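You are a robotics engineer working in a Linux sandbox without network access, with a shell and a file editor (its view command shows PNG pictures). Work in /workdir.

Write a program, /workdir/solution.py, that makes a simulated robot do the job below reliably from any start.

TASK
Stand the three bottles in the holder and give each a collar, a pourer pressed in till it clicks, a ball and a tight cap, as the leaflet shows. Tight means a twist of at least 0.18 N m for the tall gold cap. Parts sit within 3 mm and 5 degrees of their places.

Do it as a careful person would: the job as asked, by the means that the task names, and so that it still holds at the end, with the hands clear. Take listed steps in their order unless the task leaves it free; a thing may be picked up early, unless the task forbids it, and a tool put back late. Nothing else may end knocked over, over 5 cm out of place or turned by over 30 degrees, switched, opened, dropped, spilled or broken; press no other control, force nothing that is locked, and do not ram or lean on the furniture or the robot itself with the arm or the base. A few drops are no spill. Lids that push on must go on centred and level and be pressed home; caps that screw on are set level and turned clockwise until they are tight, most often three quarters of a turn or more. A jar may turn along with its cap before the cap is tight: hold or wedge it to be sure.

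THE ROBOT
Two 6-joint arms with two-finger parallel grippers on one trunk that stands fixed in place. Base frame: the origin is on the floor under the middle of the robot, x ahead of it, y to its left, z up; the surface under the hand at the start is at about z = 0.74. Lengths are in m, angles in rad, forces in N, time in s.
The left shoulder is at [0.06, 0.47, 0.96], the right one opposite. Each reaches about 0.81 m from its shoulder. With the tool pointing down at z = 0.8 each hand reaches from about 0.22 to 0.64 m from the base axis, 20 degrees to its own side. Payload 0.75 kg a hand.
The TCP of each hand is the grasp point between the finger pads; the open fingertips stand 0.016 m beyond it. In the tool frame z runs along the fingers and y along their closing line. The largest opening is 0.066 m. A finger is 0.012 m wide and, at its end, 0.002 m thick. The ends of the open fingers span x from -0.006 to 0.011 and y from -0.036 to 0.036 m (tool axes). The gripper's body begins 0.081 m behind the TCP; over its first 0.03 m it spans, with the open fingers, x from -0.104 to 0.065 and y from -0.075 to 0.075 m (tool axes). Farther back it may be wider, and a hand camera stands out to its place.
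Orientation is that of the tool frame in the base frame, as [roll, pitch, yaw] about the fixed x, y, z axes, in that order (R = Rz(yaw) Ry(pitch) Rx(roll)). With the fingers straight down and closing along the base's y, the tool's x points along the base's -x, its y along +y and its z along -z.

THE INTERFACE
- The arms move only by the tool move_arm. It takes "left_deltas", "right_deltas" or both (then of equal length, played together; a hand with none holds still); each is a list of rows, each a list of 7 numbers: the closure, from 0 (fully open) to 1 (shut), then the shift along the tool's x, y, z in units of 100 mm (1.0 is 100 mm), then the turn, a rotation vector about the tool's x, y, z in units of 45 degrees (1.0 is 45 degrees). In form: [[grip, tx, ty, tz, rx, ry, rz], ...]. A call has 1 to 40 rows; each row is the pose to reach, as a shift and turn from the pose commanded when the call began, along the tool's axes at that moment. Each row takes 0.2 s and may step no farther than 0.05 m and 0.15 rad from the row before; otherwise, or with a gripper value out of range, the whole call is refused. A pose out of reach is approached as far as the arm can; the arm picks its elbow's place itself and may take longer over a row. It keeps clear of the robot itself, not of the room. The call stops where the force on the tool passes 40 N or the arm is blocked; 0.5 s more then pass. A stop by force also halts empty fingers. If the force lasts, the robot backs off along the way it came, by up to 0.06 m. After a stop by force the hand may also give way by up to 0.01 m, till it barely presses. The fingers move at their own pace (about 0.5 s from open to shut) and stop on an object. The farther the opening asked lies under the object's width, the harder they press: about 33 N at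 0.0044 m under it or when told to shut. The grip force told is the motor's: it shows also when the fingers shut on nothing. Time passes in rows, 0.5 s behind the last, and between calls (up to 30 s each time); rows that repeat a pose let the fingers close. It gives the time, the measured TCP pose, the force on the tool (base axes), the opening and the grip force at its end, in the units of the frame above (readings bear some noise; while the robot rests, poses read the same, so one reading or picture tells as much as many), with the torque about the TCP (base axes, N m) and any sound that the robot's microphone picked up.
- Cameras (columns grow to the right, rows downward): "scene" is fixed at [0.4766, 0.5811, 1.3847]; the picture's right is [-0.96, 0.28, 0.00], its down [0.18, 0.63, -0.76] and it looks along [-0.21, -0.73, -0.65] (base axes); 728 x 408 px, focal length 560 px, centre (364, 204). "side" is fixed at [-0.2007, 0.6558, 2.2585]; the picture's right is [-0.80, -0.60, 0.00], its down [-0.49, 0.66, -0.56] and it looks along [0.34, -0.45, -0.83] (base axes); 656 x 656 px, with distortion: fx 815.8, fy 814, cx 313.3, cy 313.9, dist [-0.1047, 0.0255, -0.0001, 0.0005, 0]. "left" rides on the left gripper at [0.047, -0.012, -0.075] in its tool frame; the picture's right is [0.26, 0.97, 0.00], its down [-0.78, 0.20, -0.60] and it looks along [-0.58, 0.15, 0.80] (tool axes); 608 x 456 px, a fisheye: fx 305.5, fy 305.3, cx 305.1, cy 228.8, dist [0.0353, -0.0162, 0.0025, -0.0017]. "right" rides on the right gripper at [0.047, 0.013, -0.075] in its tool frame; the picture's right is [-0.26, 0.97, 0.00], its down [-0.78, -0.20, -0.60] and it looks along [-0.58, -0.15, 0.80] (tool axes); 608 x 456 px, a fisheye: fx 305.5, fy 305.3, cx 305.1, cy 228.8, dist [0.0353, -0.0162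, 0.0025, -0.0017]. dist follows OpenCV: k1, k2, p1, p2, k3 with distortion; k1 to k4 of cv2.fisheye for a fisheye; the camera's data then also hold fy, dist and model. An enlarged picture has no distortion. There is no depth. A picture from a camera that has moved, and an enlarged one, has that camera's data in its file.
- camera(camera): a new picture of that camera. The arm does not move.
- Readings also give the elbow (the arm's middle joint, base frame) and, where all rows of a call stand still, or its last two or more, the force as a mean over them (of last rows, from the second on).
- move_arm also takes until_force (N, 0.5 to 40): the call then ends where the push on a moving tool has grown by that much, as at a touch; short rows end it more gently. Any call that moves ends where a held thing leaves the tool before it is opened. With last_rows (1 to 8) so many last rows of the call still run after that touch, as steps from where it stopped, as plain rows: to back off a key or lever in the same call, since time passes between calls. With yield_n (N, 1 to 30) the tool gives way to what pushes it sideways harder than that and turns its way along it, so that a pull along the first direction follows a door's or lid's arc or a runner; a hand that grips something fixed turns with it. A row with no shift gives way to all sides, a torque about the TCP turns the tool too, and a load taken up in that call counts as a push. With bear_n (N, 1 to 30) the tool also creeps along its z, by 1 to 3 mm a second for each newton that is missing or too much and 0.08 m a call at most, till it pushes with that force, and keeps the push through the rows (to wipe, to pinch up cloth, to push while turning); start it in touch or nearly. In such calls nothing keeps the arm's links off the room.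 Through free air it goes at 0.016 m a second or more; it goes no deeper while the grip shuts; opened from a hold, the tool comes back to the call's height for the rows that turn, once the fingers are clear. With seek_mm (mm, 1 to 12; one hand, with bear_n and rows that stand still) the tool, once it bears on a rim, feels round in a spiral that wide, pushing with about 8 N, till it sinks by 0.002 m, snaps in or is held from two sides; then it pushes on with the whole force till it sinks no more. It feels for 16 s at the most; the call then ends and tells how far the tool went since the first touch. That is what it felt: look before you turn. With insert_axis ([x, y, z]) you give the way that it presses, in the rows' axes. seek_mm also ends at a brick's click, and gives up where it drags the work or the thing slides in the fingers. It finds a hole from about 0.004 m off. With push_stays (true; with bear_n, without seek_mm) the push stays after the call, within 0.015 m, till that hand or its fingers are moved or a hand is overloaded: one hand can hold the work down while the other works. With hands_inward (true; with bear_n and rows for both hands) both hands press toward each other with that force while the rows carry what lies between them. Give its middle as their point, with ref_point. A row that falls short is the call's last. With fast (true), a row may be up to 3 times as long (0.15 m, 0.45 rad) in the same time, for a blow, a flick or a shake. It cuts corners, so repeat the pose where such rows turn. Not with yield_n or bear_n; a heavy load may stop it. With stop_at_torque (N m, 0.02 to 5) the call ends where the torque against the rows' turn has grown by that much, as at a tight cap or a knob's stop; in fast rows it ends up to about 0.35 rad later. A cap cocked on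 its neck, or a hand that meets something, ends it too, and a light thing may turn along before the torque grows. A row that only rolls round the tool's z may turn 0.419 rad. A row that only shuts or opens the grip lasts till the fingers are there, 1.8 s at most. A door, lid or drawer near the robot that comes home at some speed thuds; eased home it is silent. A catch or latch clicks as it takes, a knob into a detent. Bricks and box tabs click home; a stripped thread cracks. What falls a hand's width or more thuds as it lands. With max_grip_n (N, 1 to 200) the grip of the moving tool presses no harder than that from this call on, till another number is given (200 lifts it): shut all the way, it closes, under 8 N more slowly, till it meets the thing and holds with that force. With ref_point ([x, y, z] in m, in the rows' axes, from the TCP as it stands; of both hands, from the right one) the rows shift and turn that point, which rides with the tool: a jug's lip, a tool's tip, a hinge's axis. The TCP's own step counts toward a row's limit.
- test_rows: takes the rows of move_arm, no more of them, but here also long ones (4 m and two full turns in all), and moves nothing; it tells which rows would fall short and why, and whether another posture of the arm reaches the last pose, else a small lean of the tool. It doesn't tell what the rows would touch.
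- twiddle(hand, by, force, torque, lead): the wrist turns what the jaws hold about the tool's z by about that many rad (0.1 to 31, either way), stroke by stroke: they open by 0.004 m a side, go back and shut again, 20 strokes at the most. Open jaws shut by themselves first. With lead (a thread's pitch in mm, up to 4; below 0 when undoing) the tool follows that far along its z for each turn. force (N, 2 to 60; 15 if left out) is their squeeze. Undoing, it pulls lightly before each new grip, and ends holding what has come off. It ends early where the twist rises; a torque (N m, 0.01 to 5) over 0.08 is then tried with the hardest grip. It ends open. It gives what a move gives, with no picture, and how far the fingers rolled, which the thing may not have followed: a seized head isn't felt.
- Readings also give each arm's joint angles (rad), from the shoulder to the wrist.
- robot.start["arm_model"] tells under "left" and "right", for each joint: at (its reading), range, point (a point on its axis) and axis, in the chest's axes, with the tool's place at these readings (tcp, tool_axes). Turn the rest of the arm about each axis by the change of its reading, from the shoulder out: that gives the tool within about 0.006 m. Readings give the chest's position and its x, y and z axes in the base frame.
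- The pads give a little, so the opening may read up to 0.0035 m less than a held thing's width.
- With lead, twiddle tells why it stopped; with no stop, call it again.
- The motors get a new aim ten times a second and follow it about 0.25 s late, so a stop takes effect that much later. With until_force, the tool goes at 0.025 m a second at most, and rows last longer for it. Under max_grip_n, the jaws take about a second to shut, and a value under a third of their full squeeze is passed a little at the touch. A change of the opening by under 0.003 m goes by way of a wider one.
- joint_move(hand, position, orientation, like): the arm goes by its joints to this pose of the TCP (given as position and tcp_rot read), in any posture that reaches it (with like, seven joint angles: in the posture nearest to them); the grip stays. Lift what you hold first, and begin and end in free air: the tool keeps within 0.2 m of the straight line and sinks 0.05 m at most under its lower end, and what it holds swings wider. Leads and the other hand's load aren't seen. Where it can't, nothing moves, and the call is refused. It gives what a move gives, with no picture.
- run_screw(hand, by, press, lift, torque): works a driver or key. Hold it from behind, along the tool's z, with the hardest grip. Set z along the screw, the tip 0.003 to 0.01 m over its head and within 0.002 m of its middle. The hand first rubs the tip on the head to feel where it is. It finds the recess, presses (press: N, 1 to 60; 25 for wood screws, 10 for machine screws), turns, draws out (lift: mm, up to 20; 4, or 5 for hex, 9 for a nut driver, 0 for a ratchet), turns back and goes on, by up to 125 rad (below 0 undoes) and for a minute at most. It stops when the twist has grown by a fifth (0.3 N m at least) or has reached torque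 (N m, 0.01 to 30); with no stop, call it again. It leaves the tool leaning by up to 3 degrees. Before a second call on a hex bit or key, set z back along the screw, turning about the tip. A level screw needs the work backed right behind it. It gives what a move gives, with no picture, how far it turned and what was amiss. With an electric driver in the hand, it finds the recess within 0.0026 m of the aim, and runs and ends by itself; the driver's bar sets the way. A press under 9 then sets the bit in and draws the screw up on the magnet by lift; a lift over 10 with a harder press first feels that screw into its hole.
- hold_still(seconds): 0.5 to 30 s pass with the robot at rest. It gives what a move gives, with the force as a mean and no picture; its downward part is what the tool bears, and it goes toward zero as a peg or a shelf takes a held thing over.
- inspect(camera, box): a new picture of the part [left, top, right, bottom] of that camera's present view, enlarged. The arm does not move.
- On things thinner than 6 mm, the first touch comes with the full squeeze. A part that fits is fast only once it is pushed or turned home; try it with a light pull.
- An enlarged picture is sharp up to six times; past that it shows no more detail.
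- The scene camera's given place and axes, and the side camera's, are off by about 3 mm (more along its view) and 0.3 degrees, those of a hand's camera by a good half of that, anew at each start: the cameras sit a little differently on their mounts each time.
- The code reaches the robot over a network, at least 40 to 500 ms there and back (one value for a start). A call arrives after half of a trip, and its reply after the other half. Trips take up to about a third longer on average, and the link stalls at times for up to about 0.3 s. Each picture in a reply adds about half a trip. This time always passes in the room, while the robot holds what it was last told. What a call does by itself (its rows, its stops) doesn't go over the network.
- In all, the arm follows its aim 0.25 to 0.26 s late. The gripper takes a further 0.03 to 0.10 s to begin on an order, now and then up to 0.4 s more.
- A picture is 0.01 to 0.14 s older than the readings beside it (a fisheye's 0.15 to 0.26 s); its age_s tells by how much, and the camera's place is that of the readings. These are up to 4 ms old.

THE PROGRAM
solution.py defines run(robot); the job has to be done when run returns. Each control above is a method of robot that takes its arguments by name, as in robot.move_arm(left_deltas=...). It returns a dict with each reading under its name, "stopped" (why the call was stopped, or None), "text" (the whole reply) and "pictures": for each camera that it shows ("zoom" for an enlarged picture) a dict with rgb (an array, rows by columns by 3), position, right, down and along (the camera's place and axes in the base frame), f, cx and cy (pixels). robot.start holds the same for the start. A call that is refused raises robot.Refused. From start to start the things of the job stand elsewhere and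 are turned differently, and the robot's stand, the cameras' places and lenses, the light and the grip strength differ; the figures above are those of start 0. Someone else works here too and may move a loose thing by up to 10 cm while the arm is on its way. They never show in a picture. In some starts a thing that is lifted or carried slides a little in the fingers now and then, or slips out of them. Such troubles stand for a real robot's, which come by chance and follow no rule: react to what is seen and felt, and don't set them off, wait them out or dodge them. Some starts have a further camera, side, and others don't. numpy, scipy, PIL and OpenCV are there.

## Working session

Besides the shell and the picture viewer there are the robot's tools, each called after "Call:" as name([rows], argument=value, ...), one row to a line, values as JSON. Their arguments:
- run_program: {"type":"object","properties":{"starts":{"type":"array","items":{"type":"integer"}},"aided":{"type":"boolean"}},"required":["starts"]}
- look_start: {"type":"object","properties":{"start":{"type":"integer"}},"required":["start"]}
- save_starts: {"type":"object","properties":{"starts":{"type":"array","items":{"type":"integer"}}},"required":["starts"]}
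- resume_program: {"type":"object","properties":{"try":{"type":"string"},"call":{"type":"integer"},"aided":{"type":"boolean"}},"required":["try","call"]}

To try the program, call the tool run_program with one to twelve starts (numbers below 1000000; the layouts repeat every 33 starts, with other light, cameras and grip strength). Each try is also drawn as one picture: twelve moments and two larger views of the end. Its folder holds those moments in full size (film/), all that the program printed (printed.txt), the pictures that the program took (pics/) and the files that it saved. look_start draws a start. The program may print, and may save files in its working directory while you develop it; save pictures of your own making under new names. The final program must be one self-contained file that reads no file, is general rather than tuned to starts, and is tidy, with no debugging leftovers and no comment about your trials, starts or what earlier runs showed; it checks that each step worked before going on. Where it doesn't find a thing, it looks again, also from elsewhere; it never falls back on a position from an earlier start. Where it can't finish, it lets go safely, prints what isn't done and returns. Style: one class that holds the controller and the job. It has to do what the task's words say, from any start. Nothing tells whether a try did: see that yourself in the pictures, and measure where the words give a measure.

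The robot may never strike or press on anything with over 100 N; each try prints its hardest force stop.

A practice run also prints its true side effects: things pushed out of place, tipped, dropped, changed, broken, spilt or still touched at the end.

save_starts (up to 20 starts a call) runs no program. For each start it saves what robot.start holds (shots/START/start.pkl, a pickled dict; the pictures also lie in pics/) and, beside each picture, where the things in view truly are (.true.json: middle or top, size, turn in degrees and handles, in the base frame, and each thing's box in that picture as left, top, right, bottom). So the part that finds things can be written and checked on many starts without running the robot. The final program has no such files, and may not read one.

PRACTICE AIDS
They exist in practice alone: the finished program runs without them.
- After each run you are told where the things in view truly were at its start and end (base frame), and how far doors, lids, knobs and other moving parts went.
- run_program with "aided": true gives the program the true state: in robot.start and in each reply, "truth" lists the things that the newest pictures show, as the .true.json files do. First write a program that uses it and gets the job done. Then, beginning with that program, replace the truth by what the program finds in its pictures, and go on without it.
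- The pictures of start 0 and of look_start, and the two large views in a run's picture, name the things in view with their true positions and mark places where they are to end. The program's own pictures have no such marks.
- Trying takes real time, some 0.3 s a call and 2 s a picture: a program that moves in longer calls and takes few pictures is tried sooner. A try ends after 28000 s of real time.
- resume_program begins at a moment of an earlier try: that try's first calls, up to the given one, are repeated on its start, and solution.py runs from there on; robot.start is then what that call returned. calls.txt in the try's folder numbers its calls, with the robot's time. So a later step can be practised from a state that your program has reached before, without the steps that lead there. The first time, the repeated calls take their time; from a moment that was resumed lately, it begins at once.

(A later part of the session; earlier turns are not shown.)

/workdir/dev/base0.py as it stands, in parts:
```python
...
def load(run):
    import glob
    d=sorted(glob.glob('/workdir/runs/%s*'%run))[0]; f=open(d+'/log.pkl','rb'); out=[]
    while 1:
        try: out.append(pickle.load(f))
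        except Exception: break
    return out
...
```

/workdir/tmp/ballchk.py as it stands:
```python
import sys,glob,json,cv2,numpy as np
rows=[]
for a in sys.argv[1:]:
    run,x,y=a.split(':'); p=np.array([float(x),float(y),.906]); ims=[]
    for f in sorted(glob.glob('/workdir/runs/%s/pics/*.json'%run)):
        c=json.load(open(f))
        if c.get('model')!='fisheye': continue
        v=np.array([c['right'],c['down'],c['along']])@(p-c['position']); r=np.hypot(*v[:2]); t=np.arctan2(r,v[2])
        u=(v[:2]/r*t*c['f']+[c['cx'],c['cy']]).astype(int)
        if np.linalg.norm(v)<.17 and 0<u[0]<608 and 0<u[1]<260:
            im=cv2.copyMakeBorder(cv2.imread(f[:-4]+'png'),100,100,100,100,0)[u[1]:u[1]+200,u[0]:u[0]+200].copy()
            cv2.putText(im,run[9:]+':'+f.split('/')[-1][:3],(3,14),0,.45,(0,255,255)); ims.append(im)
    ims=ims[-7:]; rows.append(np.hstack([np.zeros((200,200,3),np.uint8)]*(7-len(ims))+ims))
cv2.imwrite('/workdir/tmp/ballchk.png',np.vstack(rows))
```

View /workdir/tmp/near.png

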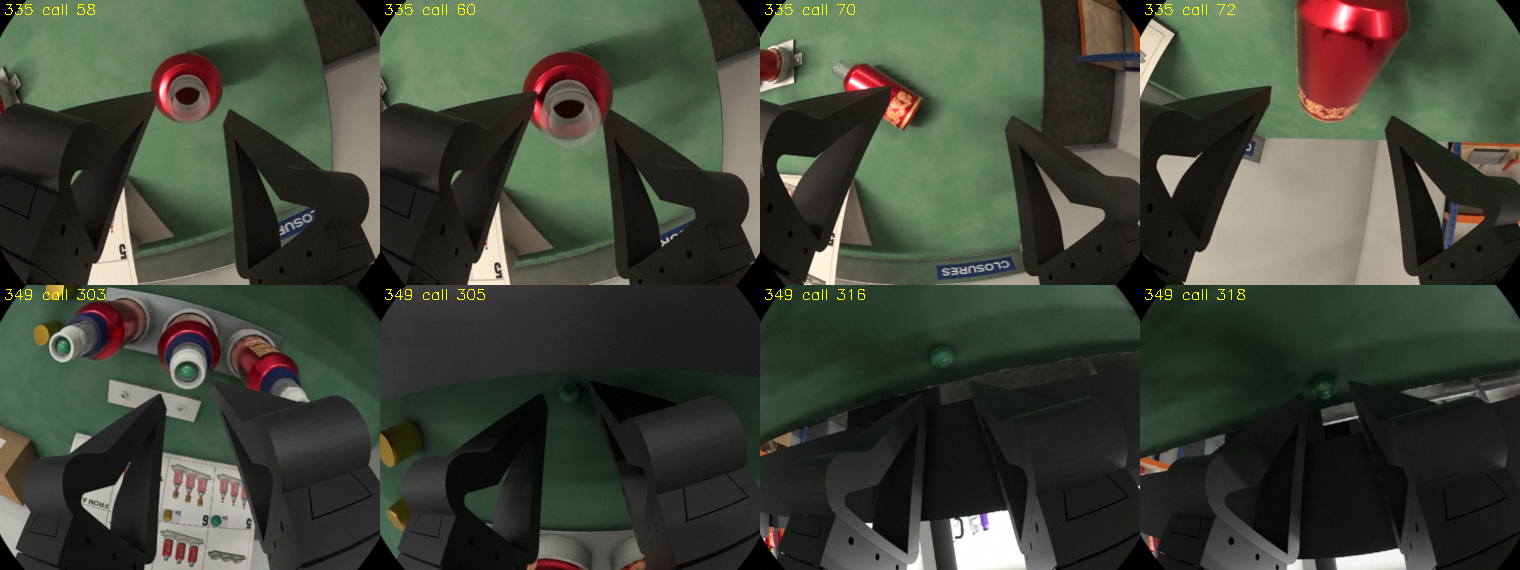

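Call:
run_program(starts=[400,402,407,408,418,421,424,427,428])

```text
start 400: the program ran to its end; ended at 1080 s after 534 calls; force stops 0; side effects: none; picture: runs/047_start400/film.png
truly, at the start (base frame, m): small red bottle middle [0.534, 0.137, 0.815], turned 170.0 degrees; neck collar middle [0.26, -0.055, 0.746], turned -117.0 degrees; valve ball middle [0.308, -0.196, 0.746], turned 90.0 degrees; small red bottle middle [0.251, 0.084, 0.815], turned 115.0 degrees; neck collar middle [0.457, -0.569, 0.746], turned 131.0 degrees; valve ball middle [0.24, -0.286, 0.746], turned -108.0 degrees; small red bottle middle [0.377, 0.069, 0.815], turned 91.0 degrees; neck collar middle [0.27, -0.454, 0.746], turned 26.0 degrees; valve ball middle [0.364, -0.048, 0.752], turned 108.0 degrees; pourer middle [0.558, -0.144, 0.753], turned -116.0 degrees; tall gold cap middle [0.438, -0.328, 0.759], turned -53.0 degrees; pourer middle [0.226, -0.34, 0.753], turned -80.0 degrees; tall gold cap middle [0.499, -0.444, 0.759], turned 11.0 degrees; pourer middle [0.25, -0.156, 0.753], turned 107.0 degrees; tall gold cap middle [0.35, -0.459, 0.759], turned -125.0 degrees; ball rest middle [0.485, -0.18, 0.744], turned -90.0 degrees
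truly, at the end (base frame, m): small red bottle middle [0.36, -0.059, 0.821], turned -48.0 degrees; neck collar middle [0.359, -0.151, 0.872], turned 34.0 degrees; valve ball middle [0.36, -0.059, 0.906], turned -58.0 degrees; small red bottle middle [0.36, -0.243, 0.821], turned -100.0 degrees; neck collar middle [0.36, -0.242, 0.872], turned -5.0 degrees; valve ball middle [0.36, -0.15, 0.906], turned 116.0 degrees; small red bottle middle [0.359, -0.151, 0.821], turned -101.0 degrees; neck collar middle [0.36, -0.058, 0.872], turned -114.0 degrees; valve ball middle [0.361, -0.242, 0.906], turned 34.0 degrees; pourer middle [0.36, -0.243, 0.898], turned 60.0 degrees; tall gold cap middle [0.36, -0.059, 0.898], turned -42.0 degrees; pourer middle [0.359, -0.151, 0.898], turned 112.0 degrees; tall gold cap middle [0.359, -0.151, 0.898], turned 36.0 degrees; pourer middle [0.36, -0.059, 0.898], turned -83.0 degrees; tall gold cap middle [0.36, -0.243, 0.898], turned -99.0 degrees
All three bottles are finished.

start 402: the program ran to its end; ended at 938 s after 532 calls; force stops 0; side effects: none; picture: runs/047_start402/film.png
truly, at the start (base frame, m): small red bottle middle [0.306, 0.024, 0.815], turned -167.0 degrees; neck collar middle [0.249, -0.154, 0.746], turned 99.0 degrees; valve ball middle [0.512, 0.074, 0.746], turned 61.0 degrees; small red bottle middle [0.257, 0.116, 0.815], turned 94.0 degrees; neck collar middle [0.317, -0.243, 0.746], turned -121.0 degrees; valve ball middle [0.43, -0.151, 0.752], turned -76.0 degrees; small red bottle middle [0.595, 0.175, 0.815], turned 13.0 degrees; neck collar middle [0.501, -0.491, 0.746], turned 126.0 degrees; valve ball middle [0.389, -0.332, 0.752], turned -7.0 degrees; pourer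 middle [0.573, -0.391, 0.753], turned -156.0 degrees; tall gold cap middle [0.293, -0.395, 0.759], turned 88.0 degrees; pourer middle [0.406, -0.557, 0.753], turned 177.0 degrees; tall gold cap middle [0.372, -0.486, 0.759], turned 133.0 degrees; pourer middle [0.48, -0.184, 0.753], turned 27.0 degrees; tall gold cap middle [0.255, -0.5, 0.759], turned -12.0 degrees; ball rest middle [0.535, -0.23, 0.744], turned -90.0 degrees
truly, at the end (base frame, m): small red bottle middle [0.411, -0.292, 0.821], turned -26.0 degrees; neck collar middle [0.41, -0.108, 0.872], turned -105.0 degrees; valve ball middle [0.41, -0.108, 0.906], turned 169.0 degrees; small red bottle middle [0.409, -0.2, 0.821], turned -120.0 degrees; neck collar middle [0.409, -0.2, 0.872], turned 55.0 degrees; valve ball middle [0.409, -0.199, 0.906], turned 111.0 degrees; small red bottle middle [0.409, -0.109, 0.821], turned 159.0 degrees; neck collar middle [0.411, -0.292, 0.872], turned -27.0 degrees; valve ball middle [0.41, -0.292, 0.906], turned -69.0 degrees; pourer middle [0.409, -0.109, 0.898], turned 53.0 degrees; tall gold cap middle [0.409, -0.109, 0.898], turned 97.0 degrees; pourer middle [0.411, -0.292, 0.898], turned 36.0 degrees; tall gold cap middle [0.409, -0.2, 0.898], turned 160.0 degrees; pourer middle [0.409, -0.2, 0.898], turned -156.0 degrees; tall gold cap middle [0.411, -0.292, 0.898], turned 19.0 degrees
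Trying again: a ball had to be rolled out from between the rings.
All three bottles are finished.

start 407: the program ran to its end; ended at 1251 s after 563 calls; force stops 0; side effects: none; picture: runs/047_start407/film.png
truly, at the start (base frame, m): small red bottle middle [0.469, 0.158, 0.815], turned -62.0 degrees; neck collar middle [0.503, -0.295, 0.746], turned 97.0 degrees; valve ball middle [0.538, 0.022, 0.746], turned -179.0 degrees; small red bottle middle [0.303, 0.245, 0.815], turned 15.0 degrees; neck collar middle [0.541, -0.449, 0.746], turned 168.0 degrees; valve ball middle [0.359, -0.101, 0.752], turned -142.0 degrees; small red bottle middle [0.439, 0.371, 0.815], turned 93.0 degrees; neck collar middle [0.38, -0.418, 0.746], turned 41.0 degrees; valve ball middle [0.583, -0.147, 0.746], turned 137.0 degrees; pourer middle [0.32, -0.471, 0.753], turned 93.0 degrees; tall gold cap middle [0.694, -0.377, 0.759], turned 51.0 degrees; pourer middle [0.222, -0.391, 0.753], turned 124.0 degrees; tall gold cap middle [0.219, -0.323, 0.759], turned -175.0 degrees; pourer middle [0.544, -0.39, 0.753], turned -174.0 degrees; tall gold cap middle [0.423, -0.124, 0.759], turned 98.0 degrees; ball rest middle [0.485, -0.13, 0.744], turned -90.0 degrees
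truly, at the end (base frame, m): small red bottle middle [0.361, -0.1, 0.821], turned 68.0 degrees; neck collar middle [0.36, -0.099, 0.872], turned -61.0 degrees; valve ball middle [0.36, -0.009, 0.906], turned -98.0 degrees; small red bottle middle [0.36, -0.008, 0.821], turned -176.0 degrees; neck collar middle [0.36, -0.008, 0.872], turned 15.0 degrees; valve ball middle [0.361, -0.099, 0.906], turned 55.0 degrees; small red bottle middle [0.36, -0.192, 0.821], turned -161.0 degrees; neck collar middle [0.359, -0.192, 0.872], turned -110.0 degrees; valve ball middle [0.359, -0.192, 0.906], turned -12.0 degrees; pourer middle [0.36, -0.192, 0.898], turned -44.0 degrees; tall gold cap middle [0.36, -0.008, 0.898], turned 72.0 degrees; pourer middle [0.36, -0.008, 0.898], turned -130.0 degrees; tall gold cap middle [0.361, -0.1, 0.898], turned -171.0 degrees; pourer middle [0.361, -0.1, 0.898], turned 37.0 degrees; tall gold cap middle [0.36, -0.192, 0.898], turned 92.0 degrees
Trying again: the left arm was stopped: stopped in row 1 (left hand): the held thing left the tool; the commanded pose is now the measured one.
Trying again: something is in the way of the right hand.
All three bottles are finished.

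start 408: the program ran to its end; ended at 1222 s after 544 calls; force stops 0; side effects: none; picture: runs/047_start408/film.png
truly, at the start (base frame, m): small red bottle middle [0.275, 0.126, 0.815], turned 104.0 degrees; neck collar middle [0.215, -0.479, 0.746], turned -107.0 degrees; valve ball middle [0.373, -0.058, 0.752], turned 41.0 degrees; small red bottle middle [0.399, 0.151, 0.815], turned 162.0 degrees; neck collar middle [0.301, -0.353, 0.746], turned 22.0 degrees; valve ball middle [0.549, -0.227, 0.746], turned -70.0 degrees; small red bottle middle [0.229, 0.293, 0.815], turned 151.0 degrees; neck collar middle [0.421, -0.409, 0.746], turned 109.0 degrees; valve ball middle [0.428, -0.12, 0.746], turned -153.0 degrees; pourer middle [0.227, -0.142, 0.753], turned 162.0 degrees; tall gold cap middle [0.275, -0.267, 0.759], turned -136.0 degrees; pourer middle [0.569, -0.067, 0.753], turned 81.0 degrees; tall gold cap middle [0.636, -0.384, 0.759], turned 144.0 degrees; pourer middle [0.483, -0.282, 0.753], turned 95.0 degrees; tall gold cap middle [0.367, -0.326, 0.759], turned 147.0 degrees; ball rest middle [0.485, -0.13, 0.744], turned -90.0 degrees
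truly, at the end (base frame, m): small red bottle middle [0.36, -0.192, 0.821], turned -115.0 degrees; neck collar middle [0.36, -0.191, 0.872], turned 124.0 degrees; small red bottle middle [0.359, -0.1, 0.821], turned -28.0 degrees; neck collar middle [0.36, -0.008, 0.872], turned -121.0 degrees; valve ball middle [0.36, -0.1, 0.906], turned 115.0 degrees; small red bottle middle [0.36, -0.008, 0.821], turned -30.0 degrees; neck collar middle [0.359, -0.101, 0.872], turned -32.0 degrees; valve ball middle [0.359, -0.008, 0.906], turned 24.0 degrees; pourer middle [0.359, -0.1, 0.898], turned -27.0 degrees; tall gold cap middle [0.359, -0.1, 0.898], turned -135.0 degrees; pourer middle [0.36, -0.008, 0.898], turned -70.0 degrees; tall gold cap middle [0.36, -0.008, 0.898], turned -166.0 degrees; pourer middle [0.36, -0.192, 0.898], turned -73.0 degrees; tall gold cap middle [0.36, -0.192, 0.898], turned 151.0 degrees
Trying again: a ball had to be rolled out from between the rings.
All three bottles are finished.

start 418: the program ran to its end; ended at 1008 s after 593 calls; force stops 0; side effects: none; picture: runs/047_start418/film.png
truly, at the start (base frame, m): small red bottle middle [0.372, 0.13, 0.815], turned 45.0 degrees; neck collar middle [0.418, -0.521, 0.746], turned -65.0 degrees; valve ball middle [0.442, -0.331, 0.746], turned -62.0 degrees; small red bottle middle [0.508, 0.06, 0.815], turned 160.0 degrees; neck collar middle [0.664, -0.408, 0.746], turned -27.0 degrees; valve ball middle [0.563, -0.063, 0.746], turned 165.0 degrees; small red bottle middle [0.581, 0.182, 0.815], turned 31.0 degrees; neck collar middle [0.505, -0.382, 0.746], turned -143.0 degrees; valve ball middle [0.569, -0.31, 0.746], turned 117.0 degrees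; pourer middle [0.54, -0.018, 0.753], turned 141.0 degrees; tall gold cap middle [0.314, -0.069, 0.759], turned -53.0 degrees; pourer middle [0.678, -0.582, 0.753], turned 131.0 degrees; tall gold cap middle [0.617, -0.336, 0.759], turned 27.0 degrees; pourer middle [0.398, -0.438, 0.753], turned 29.0 degrees; tall gold cap middle [0.29, -0.535, 0.759], turned -57.0 degrees
truly, at the end (base frame, m): small red bottle middle [0.46, -0.242, 0.821], turned -158.0 degrees; neck collar middle [0.46, -0.242, 0.872], turned 155.0 degrees; valve ball middle [0.46, -0.243, 0.906], turned 134.0 degrees; small red bottle middle [0.461, -0.15, 0.821], turned -47.0 degrees; neck collar middle [0.461, -0.058, 0.872], turned -178.0 degrees; valve ball middle [0.461, -0.15, 0.906], turned -109.0 degrees; small red bottle middle [0.461, -0.058, 0.821], turned 172.0 degrees; neck collar middle [0.461, -0.15, 0.872], turned 54.0 degrees; valve ball middle [0.46, -0.057, 0.906], turned -58.0 degrees; pourer middle [0.461, -0.15, 0.898], turned -21.0 degrees; tall gold cap middle [0.461, -0.15, 0.898], turned -92.0 degrees; pourer middle [0.461, -0.058, 0.898], turned 1.0 degrees; tall gold cap middle [0.461, -0.058, 0.898], turned 28.0 degrees; pourer middle [0.46, -0.242, 0.898], turned -132.0 degrees; tall gold cap middle [0.46, -0.242, 0.898], turned -15.0 degrees
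Trying again: a bottle did not go in.
Trying again: a bottle is not seen together with its ring.
All three bottles are finished.

start 421: the program ran to its end; ended at 894 s after 505 calls; force stops 0; side effects: none; picture: runs/047_start421/film.png
truly, at the start (base frame, m): small red bottle middle [0.417, 0.123, 0.815], turned -34.0 degrees; neck collar middle [0.377, -0.539, 0.746], turned -141.0 degrees; valve ball middle [0.437, -0.067, 0.746], turned -53.0 degrees; small red bottle middle [0.28, -0.028, 0.815], turned 132.0 degrees; neck collar middle [0.544, -0.356, 0.746], turned -171.0 degrees; valve ball middle [0.537, -0.253, 0.746], turned 101.0 degrees; small red bottle middle [0.269, 0.245, 0.815], turned 104.0 degrees; neck collar middle [0.254, -0.228, 0.746], turned 97.0 degrees; valve ball middle [0.516, -0.039, 0.746], turned -103.0 degrees; pourer middle [0.426, -0.617, 0.753], turned -175.0 degrees; tall gold cap middle [0.557, -0.423, 0.759], turned 20.0 degrees; pourer middle [0.454, -0.476, 0.753], turned 176.0 degrees; tall gold cap middle [0.43, -0.387, 0.759], turned -1.0 degrees; pourer middle [0.215, -0.327, 0.753], turned 124.0 degrees; tall gold cap middle [0.366, -0.391, 0.759], turned -80.0 degrees; ball rest middle [0.485, -0.18, 0.744], turned -90.0 degrees
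truly, at the end (base frame, m): small red bottle middle [0.361, -0.15, 0.821], turned 98.0 degrees; neck collar middle [0.36, -0.15, 0.872], turned 90.0 degrees; valve ball middle [0.361, -0.149, 0.906], turned 74.0 degrees; small red bottle middle [0.36, -0.243, 0.821], turned -86.0 degrees; neck collar middle [0.36, -0.243, 0.872], turned 22.0 degrees; valve ball middle [0.361, -0.243, 0.906], turned -59.0 degrees; small red bottle middle [0.36, -0.059, 0.821], turned -104.0 degrees; neck collar middle [0.361, -0.059, 0.872], turned -97.0 degrees; valve ball middle [0.36, -0.06, 0.906], turned 93.0 degrees; pourer middle [0.36, -0.243, 0.898], turned 66.0 degrees; tall gold cap middle [0.36, -0.059, 0.898], turned 53.0 degrees; pourer middle [0.36, -0.059, 0.898], turned 38.0 degrees; tall gold cap middle [0.36, -0.243, 0.898], turned 2.0 degrees; pourer middle [0.361, -0.15, 0.898], turned -45.0 degrees; tall gold cap middle [0.361, -0.15, 0.898], turned -70.0 degrees
Trying again: a collar is not where it was.
Trying again: no grip is found for a ball.
All three bottles are finished.

start 424: the program ran to its end; ended at 896 s after 491 calls; force stops 0; side effects: none; picture: runs/047_start424/film.png
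truly, at the start (base frame, m): small red bottle middle [0.273, 0.301, 0.815], turned -6.0 degrees; neck collar middle [0.237, -0.107, 0.746], turned 6.0 degrees; valve ball middle [0.292, 0.227, 0.746], turned -83.0 degrees; small red bottle middle [0.489, 0.232, 0.815], turned -141.0 degrees; neck collar middle [0.284, -0.403, 0.746], turned -79.0 degrees; valve ball middle [0.345, -0.011, 0.752], turned 139.0 degrees; small red bottle middle [0.466, 0.071, 0.815], turned -56.0 degrees; neck collar middle [0.416, -0.481, 0.746], turned 89.0 degrees; valve ball middle [0.552, -0.077, 0.746], turned -68.0 degrees; pourer middle [0.419, -0.362, 0.753], turned 178.0 degrees; tall gold cap middle [0.541, -0.436, 0.759], turned 27.0 degrees; pourer middle [0.327, -0.481, 0.753], turned 90.0 degrees; tall gold cap middle [0.482, -0.401, 0.759], turned 83.0 degrees; pourer middle [0.42, -0.117, 0.753], turned 151.0 degrees; tall gold cap middle [0.273, -0.25, 0.759], turned -110.0 degrees; ball rest middle [0.485, -0.13, 0.744], turned -90.0 degrees
truly, at the end (base frame, m): small red bottle middle [0.36, -0.008, 0.821], turned 27.0 degrees; neck collar middle [0.36, -0.008, 0.872], turned 142.0 degrees; valve ball middle [0.36, -0.009, 0.906], turned -62.0 degrees; small red bottle middle [0.36, -0.101, 0.821], turned -13.0 degrees; neck collar middle [0.36, -0.193, 0.872], turned 108.0 degrees; valve ball middle [0.36, -0.101, 0.906], turned -83.0 degrees; small red bottle middle [0.36, -0.193, 0.821], turned 136.0 degrees; neck collar middle [0.36, -0.101, 0.872], turned -46.0 degrees; valve ball middle [0.36, -0.193, 0.906], turned 96.0 degrees; pourer middle [0.36, -0.193, 0.898], turned 18.0 degrees; tall gold cap middle [0.36, -0.101, 0.898], turned 69.0 degrees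; pourer middle [0.36, -0.008, 0.898], turned -43.0 degrees; tall gold cap middle [0.36, -0.193, 0.898], turned 94.0 degrees; pourer middle [0.36, -0.101, 0.898], turned -21.0 degrees; tall gold cap middle [0.36, -0.008, 0.898], turned -165.0 degrees
All three bottles are finished.

start 427: the program ran to its end; ended at 1217 s after 532 calls; force stops 0; side effects: none; picture: runs/047_start427/film.png
truly, at the start (base frame, m): small red bottle middle [0.661, 0.424, 0.815], turned 25.0 degrees; neck collar middle [0.278, 0.075, 0.746], turned -145.0 degrees; valve ball middle [0.509, 0.253, 0.746], turned -32.0 degrees; small red bottle middle [0.267, 0.159, 0.815], turned 119.0 degrees; neck collar middle [0.569, -0.303, 0.746], turned 79.0 degrees; valve ball middle [0.541, 0.423, 0.746], turned -85.0 degrees; small red bottle middle [0.441, 0.342, 0.815], turned -175.0 degrees; neck collar middle [0.275, -0.283, 0.746], turned -53.0 degrees; valve ball middle [0.588, 0.178, 0.746], turned -105.0 degrees; pourer middle [0.368, -0.101, 0.753], turned 42.0 degrees; tall gold cap middle [0.482, -0.06, 0.759], turned 105.0 degrees; pourer middle [0.515, -0.142, 0.753], turned 55.0 degrees; tall gold cap middle [0.443, -0.301, 0.759], turned 106.0 degrees; pourer middle [0.463, 0.046, 0.753], turned 95.0 degrees; tall gold cap middle [0.247, -0.042, 0.759], turned 44.0 degrees; ball rest middle [0.535, 0.07, 0.744], turned -90.0 degrees
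truly, at the end (base frame, m): small red bottle middle [0.41, 0.008, 0.821], turned 165.0 degrees; neck collar middle [0.41, 0.192, 0.872], turned 58.0 degrees; valve ball middle [0.409, 0.008, 0.906], turned -149.0 degrees; small red bottle middle [0.41, 0.099, 0.821], turned -43.0 degrees; neck collar middle [0.41, 0.007, 0.872], turned -66.0 degrees; valve ball middle [0.41, 0.099, 0.906], turned -27.0 degrees; small red bottle middle [0.41, 0.192, 0.821], turned -10.0 degrees; neck collar middle [0.41, 0.099, 0.872], turned 94.0 degrees; valve ball middle [0.41, 0.192, 0.906], turned -29.0 degrees; pourer middle [0.41, 0.008, 0.898], turned 110.0 degrees; tall gold cap middle [0.41, 0.099, 0.898], turned 93.0 degrees; pourer middle [0.41, 0.099, 0.898], turned -37.0 degrees; tall gold cap middle [0.41, 0.008, 0.898], turned -96.0 degrees; pourer middle [0.41, 0.192, 0.898], turned -58.0 degrees; tall gold cap middle [0.41, 0.192, 0.898], turned 69.0 degrees
All three bottles are finished.

start 428: the program ran to its end; ended at 1027 s after 597 calls; force stops 0; side effects: none; picture: runs/047_start428/film.png
truly, at the start (base frame, m): small red bottle middle [0.57, 0.007, 0.815], turned -173.0 degrees; neck collar middle [0.575, -0.301, 0.746], turned -79.0 degrees; valve ball middle [0.414, -0.233, 0.752], turned -66.0 degrees; small red bottle middle [0.301, -0.18, 0.815], turned 58.0 degrees; neck collar middle [0.345, -0.356, 0.746], turned 148.0 degrees; valve ball middle [0.614, -0.106, 0.746], turned 130.0 degrees; small red bottle middle [0.472, 0.166, 0.815], turned -16.0 degrees; neck collar middle [0.42, -0.404, 0.746], turned -43.0 degrees; valve ball middle [0.376, -0.102, 0.752], turned 25.0 degrees; pourer middle [0.56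, -0.465, 0.753], turned 101.0 degrees; tall gold cap middle [0.472, -0.141, 0.759], turned -107.0 degrees; pourer middle [0.546, -0.52, 0.753], turned -135.0 degrees; tall gold cap middle [0.348, -0.529, 0.759], turned -139.0 degrees; pourer middle [0.653, -0.364, 0.753], turned -100.0 degrees; tall gold cap middle [0.593, -0.228, 0.759], turned 12.0 degrees; ball rest middle [0.535, -0.18, 0.744], turned -90.0 degrees
truly, at the end (base frame, m): small red bottle middle [0.411, -0.149, 0.821], turned 70.0 degrees; neck collar middle [0.41, -0.058, 0.872], turned 132.0 degrees; valve ball middle [0.41, -0.058, 0.906], turned 92.0 degrees; small red bottle middle [0.41, -0.242, 0.821], turned -132.0 degrees; neck collar middle [0.411, -0.243, 0.872], turned -14.0 degrees; valve ball middle [0.41, -0.242, 0.906], turned 24.0 degrees; small red bottle middle [0.411, -0.058, 0.821], turned 42.0 degrees; neck collar middle [0.411, -0.15, 0.872], turned 161.0 degrees; valve ball middle [0.41, -0.15, 0.906], turned 143.0 degrees; pourer middle [0.41, -0.242, 0.898], turned -36.0 degrees; tall gold cap middle [0.411, -0.149, 0.898], turned -117.0 degrees; pourer middle [0.411, -0.149, 0.898], turned 75.0 degrees; tall gold cap middle [0.411, -0.058, 0.898], turned -79.0 degrees; pourer middle [0.411, -0.058, 0.898], turned 129.0 degrees; tall gold cap middle [0.41, -0.242, 0.898], turned 25.0 degrees
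Trying again: a bottle did not go in.
Trying again: a bottle is not seen together with its ring.
Trying again: a bottle is not seen together with its ring.
Trying again: a pourer is not where it was.
All three bottles are finished.
```

```bash
cd /workdir && cmp solution.py bak/final_045.py && echo same && wc -l solution.py && python tmp/ballchk.py 047_start408:0.36:-0.192; grep -n joint_move runs/047_start407/calls.txt | head -20; cat runs/047_start407/printed.txt | tail -40; cat tmp/near.py
```

```text
same
1464 solution.py
1:1 2.7 s joint_move
2:2 5.5 s joint_move
51:51 148.6 s joint_move
Trying again: the left arm was stopped: stopped in row 1 (left hand): the held thing left the tool; the commanded pose is now the measured one.
Trying again: something is in the way of the right hand.
All three bottles are finished.
import sys,glob,json,cv2,numpy as np
rows=[]
for a in sys.argv[1:]:
    run,call=a.split(':'); cams=[int(l.split()[0]) for l in open('runs/%s/calls.txt'%run) if l.split()[-1]=='camera']
    fs=[f for f in sorted(glob.glob('runs/%s/pics/*.png'%run)) if '/000_' not in f]; k=np.searchsorted(cams,int(call)); ims=[]
    for f,n in list(zip(fs,cams))[k-2:k+2]:
        im=cv2.resize(cv2.imread(f),(380,285)); cv2.putText(im,'%s call %d'%(run[9:],n),(3,14),0,.5,(0,255,255)); ims.append(im)
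        print(run,n,f.split('/')[-1],json.load(open(f[:-3]+'json'))['position'])
    rows.append(np.hstack(ims))
cv2.imwrite('tmp/near.png',np.vstack(rows))
```

View /workdir/tmp/ballchk.png

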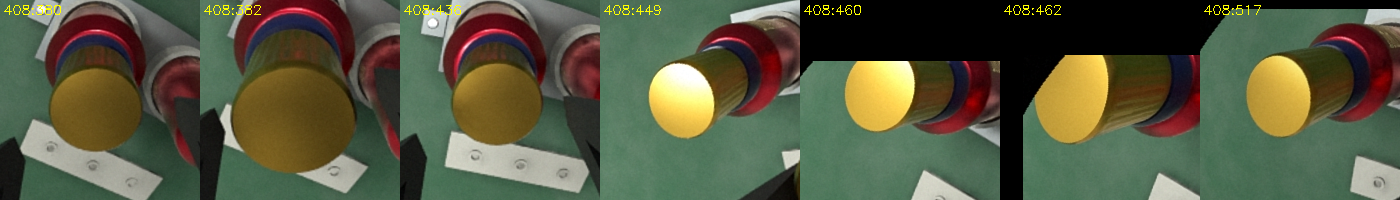

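```bash
cd /workdir && ls -l --time-style=full-iso tmp/ballchk.png && cat tmp/ballchk.py && python tmp/near.py 047_start407:51; sed -n 30,60p runs/047_start407/calls.txt
```

```text
-rw-r--r-- 1 agent agent 379515 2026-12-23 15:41:36.411355152 +0000 tmp/ballchk.png
import sys,glob,json,cv2,numpy as np
rows=[]
for a in sys.argv[1:]:
    run,x,y=a.split(':'); p=np.array([float(x),float(y),.906]); ims=[]
    for f in sorted(glob.glob('/workdir/runs/%s/pics/*.json'%run)):
        c=json.load(open(f))
        if c.get('model')!='fisheye': continue
        v=np.array([c['right'],c['down'],c['along']])@(p-c['position']); r=np.hypot(*v[:2]); t=np.arctan2(r,v[2])
        u=(v[:2]/r*t*c['f']+[c['cx'],c['cy']]).astype(int)
        if np.linalg.norm(v)<.17 and 0<u[0]<608 and 0<u[1]<260:
            im=cv2.copyMakeBorder(cv2.imread(f[:-4]+'png'),100,100,100,100,0)[u[1]:u[1]+200,u[0]:u[0]+200].copy()
            cv2.putText(im,run[9:]+':'+f.split('/')[-1][:3],(3,14),0,.45,(0,255,255)); ims.append(im)
    ims=ims[-7:]; rows.append(np.hstack([np.zeros((200,200,3),np.uint8)]*(7-len(ims))+ims))
cv2.imwrite('/workdir/tmp/ballchk.png',np.vstack(rows))
047_start407 40 055_left.png [0.3864, 0.3925, 0.9897]
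047_start407 43 059_left.png [0.3872, 0.3907, 0.9551]
047_start407 53 071_left.png [0.3753, 0.3761, 1.0667]
047_start407 55 073_left.png [0.2554, 0.2751, 0.9905]
30 110.7 s camera
31 112.3 s move_arm
32 113.7 s move_arm
33 114.9 s move_arm
34 116.5 s move_arm
35 117.8 s move_arm
36 119.5 s move_arm
37 121.6 s move_arm
38 126.6 s move_arm
39 130.4 s move_arm
40 130.9 s camera
41 133.1 s move_arm
42 135.2 s move_arm
43 135.7 s camera
44 137.5 s move_arm
45 139.2 s move_arm
46 141.2 s move_arm
47 142.5 s move_arm
48 143.8 s move_arm
49 145.5 s move_arm
50 147.3 s move_arm
51 148.6 s joint_move
52 151.7 s move_arm
53 152.3 s camera
54 158.7 s move_arm
55 159.2 s camera
56 162.2 s move_arm
57 162.7 s camera
58 164.7 s move_arm
59 166.3 s move_arm
60 168.2 s move_arm
```

```bash
cd /workdir && cat > tmp/ballall.py <<'E'
import sys,glob,json,cv2,numpy as np
run,x,y=sys.argv[1].split(':'); p=np.array([float(x),float(y),.906]); ims=[]
for f in sorted(glob.glob('/workdir/runs/%s/pics/*.json'%run)):
    c=json.load(open(f))
    if c.get('model')!='fisheye': continue
    v=np.array([c['right'],c['down'],c['along']])@(p-c['position']); r=np.hypot(*v[:2]); t=np.arctan2(r,v[2])
    u=(v[:2]/r*t*c['f']+[c['cx'],c['cy']]).astype(int)
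    if np.linalg.norm(v)<.17 and 0<u[0]<608 and 0<u[1]<260:
        im=cv2.copyMakeBorder(cv2.imread(f[:-4]+'png'),100,100,100,100,0)[u[1]:u[1]+200,u[0]:u[0]+200].copy()
        cv2.putText(im,run[9:]+':'+f.split('/')[-1][:3],(3,14),0,.45,(0,255,255)); ims.append(im)
print(len(ims))
ims+=[np.zeros((200,200,3),np.uint8)]*(-len(ims)%8)
cv2.imwrite('/workdir/tmp/ballall.png',np.vstack([np.hstack(ims[i:i+8]) for i in range(0,len(ims),8)]))
E
python tmp/ballall.py 047_start408:0.36:-0.192; ls runs/047_start407; ls runs/047_start407/pics/*.png | head -30; grep -c camera runs/047_start407/calls.txt; ls runs/047_start407/pics/*.png | wc -l
```

```text
16
calls.txt
film
film.png
pics
printed.txt
solution.py
runs/047_start407/pics/000_left.png
runs/047_start407/pics/000_right.png
runs/047_start407/pics/000_scene.png
runs/047_start407/pics/000_side.png
runs/047_start407/pics/005_right.png
runs/047_start407/pics/008_right.png
runs/047_start407/pics/011_right.png
runs/047_start407/pics/014_right.png
runs/047_start407/pics/018_left.png
runs/047_start407/pics/021_left.png
runs/047_start407/pics/023_left.png
runs/047_start407/pics/027_left.png
runs/047_start407/pics/032_right.png
runs/047_start407/pics/034_right.png
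runs/047_start407/pics/042_right.png
runs/047_start407/pics/055_left.png
runs/047_start407/pics/059_left.png
runs/047_start407/pics/071_left.png
runs/047_start407/pics/073_left.png
runs/047_start407/pics/076_left.png
runs/047_start407/pics/082_left.png
runs/047_start407/pics/094_left.png
runs/047_start407/pics/097_left.png
runs/047_start407/pics/102_left.png
runs/047_start407/pics/116_left.png
runs/047_start407/pics/118_left.png
runs/047_start407/pics/124_left.png
runs/047_start407/pics/138_right.png
runs/047_start407/pics/140_right.png
runs/047_start407/pics/145_right.png
76
80
```

View /workdir/tmp/near.png

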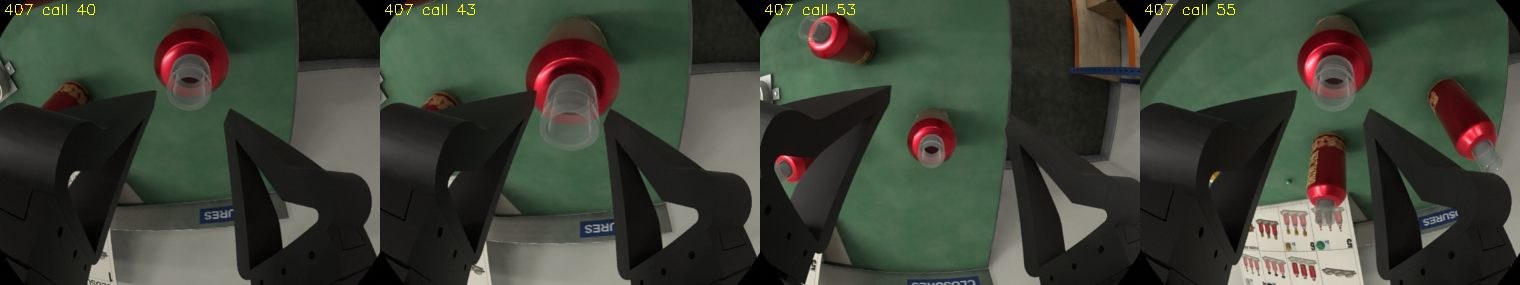

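View /workdir/tmp/ballall.png

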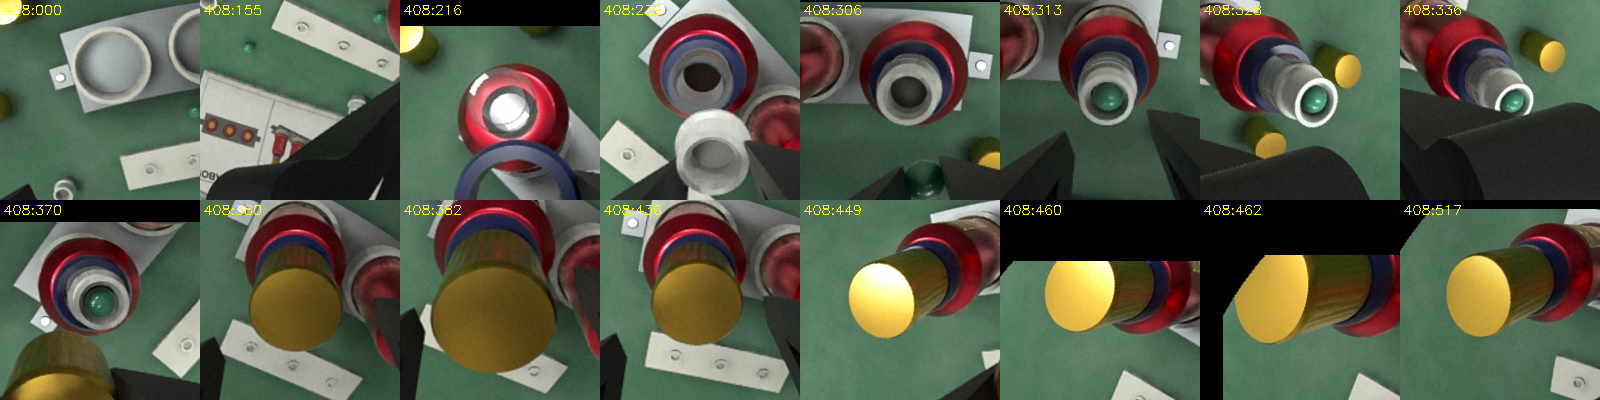

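```bash
cd /workdir && for d in runs/04[567]_*; do cmp -s $d/solution.py solution.py || echo DIFF $d; grep -v "All three bottles are finished" $d/printed.txt | sed "s|^|${d#runs/}: |" | cut -c1-170; done; grep -l "All three bottles are finished" runs/04[567]_*/printed.txt | wc -l; python -m py_compile solution.py && echo ok
```

```text
045_start199: Trying again: a collar is not where it was.
045_start213: Trying again: a cap is not where it was.
045_start213: Trying again: a cap is not where it was.
045_start221: Trying again: a cap is not where it was.
045_start222: Trying again: a collar is not where it was.
046_start333: Trying again: a collar is not where it was.
046_start335: Trying again: the left arm was stopped: stopped in row 8 (left hand): the held thing left the tool; the commanded pose is now the measured one.
046_start337: Trying again: a ball did not go in.
046_start338: Trying again: something is in the way of the right hand.
046_start340: Trying again: a cap is not where it was.
046_start343: Trying again: a collar is not where it was.
046_start343: Trying again: a collar is not where it was.
046_start347: Trying again: a pourer is not where it was.
046_start349: Trying again: something is in the way of the left hand.
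046_start349: Trying again: the right arm was stopped: out of reach.
046_start349: Trying again: the right arm was stopped: out of reach.
046_start349: Trying again: the right arm was stopped: out of reach.
047_start402: Trying again: a ball had to be rolled out from between the rings.
047_start407: Trying again: the left arm was stopped: stopped in row 1 (left hand): the held thing left the tool; the commanded pose is now the measured one.
047_start407: Trying again: something is in the way of the right hand.
047_start408: Trying again: a ball had to be rolled out from between the rings.
047_start418: Trying again: a bottle did not go in.
047_start418: Trying again: a bottle is not seen together with its ring.
047_start421: Trying again: a collar is not where it was.
047_start421: Trying again: no grip is found for a ball.
047_start428: Trying again: a bottle did not go in.
047_start428: Trying again: a bottle is not seen together with its ring.
047_start428: Trying again: a bottle is not seen together with its ring.
047_start428: Trying again: a pourer is not where it was.
33
ok
```

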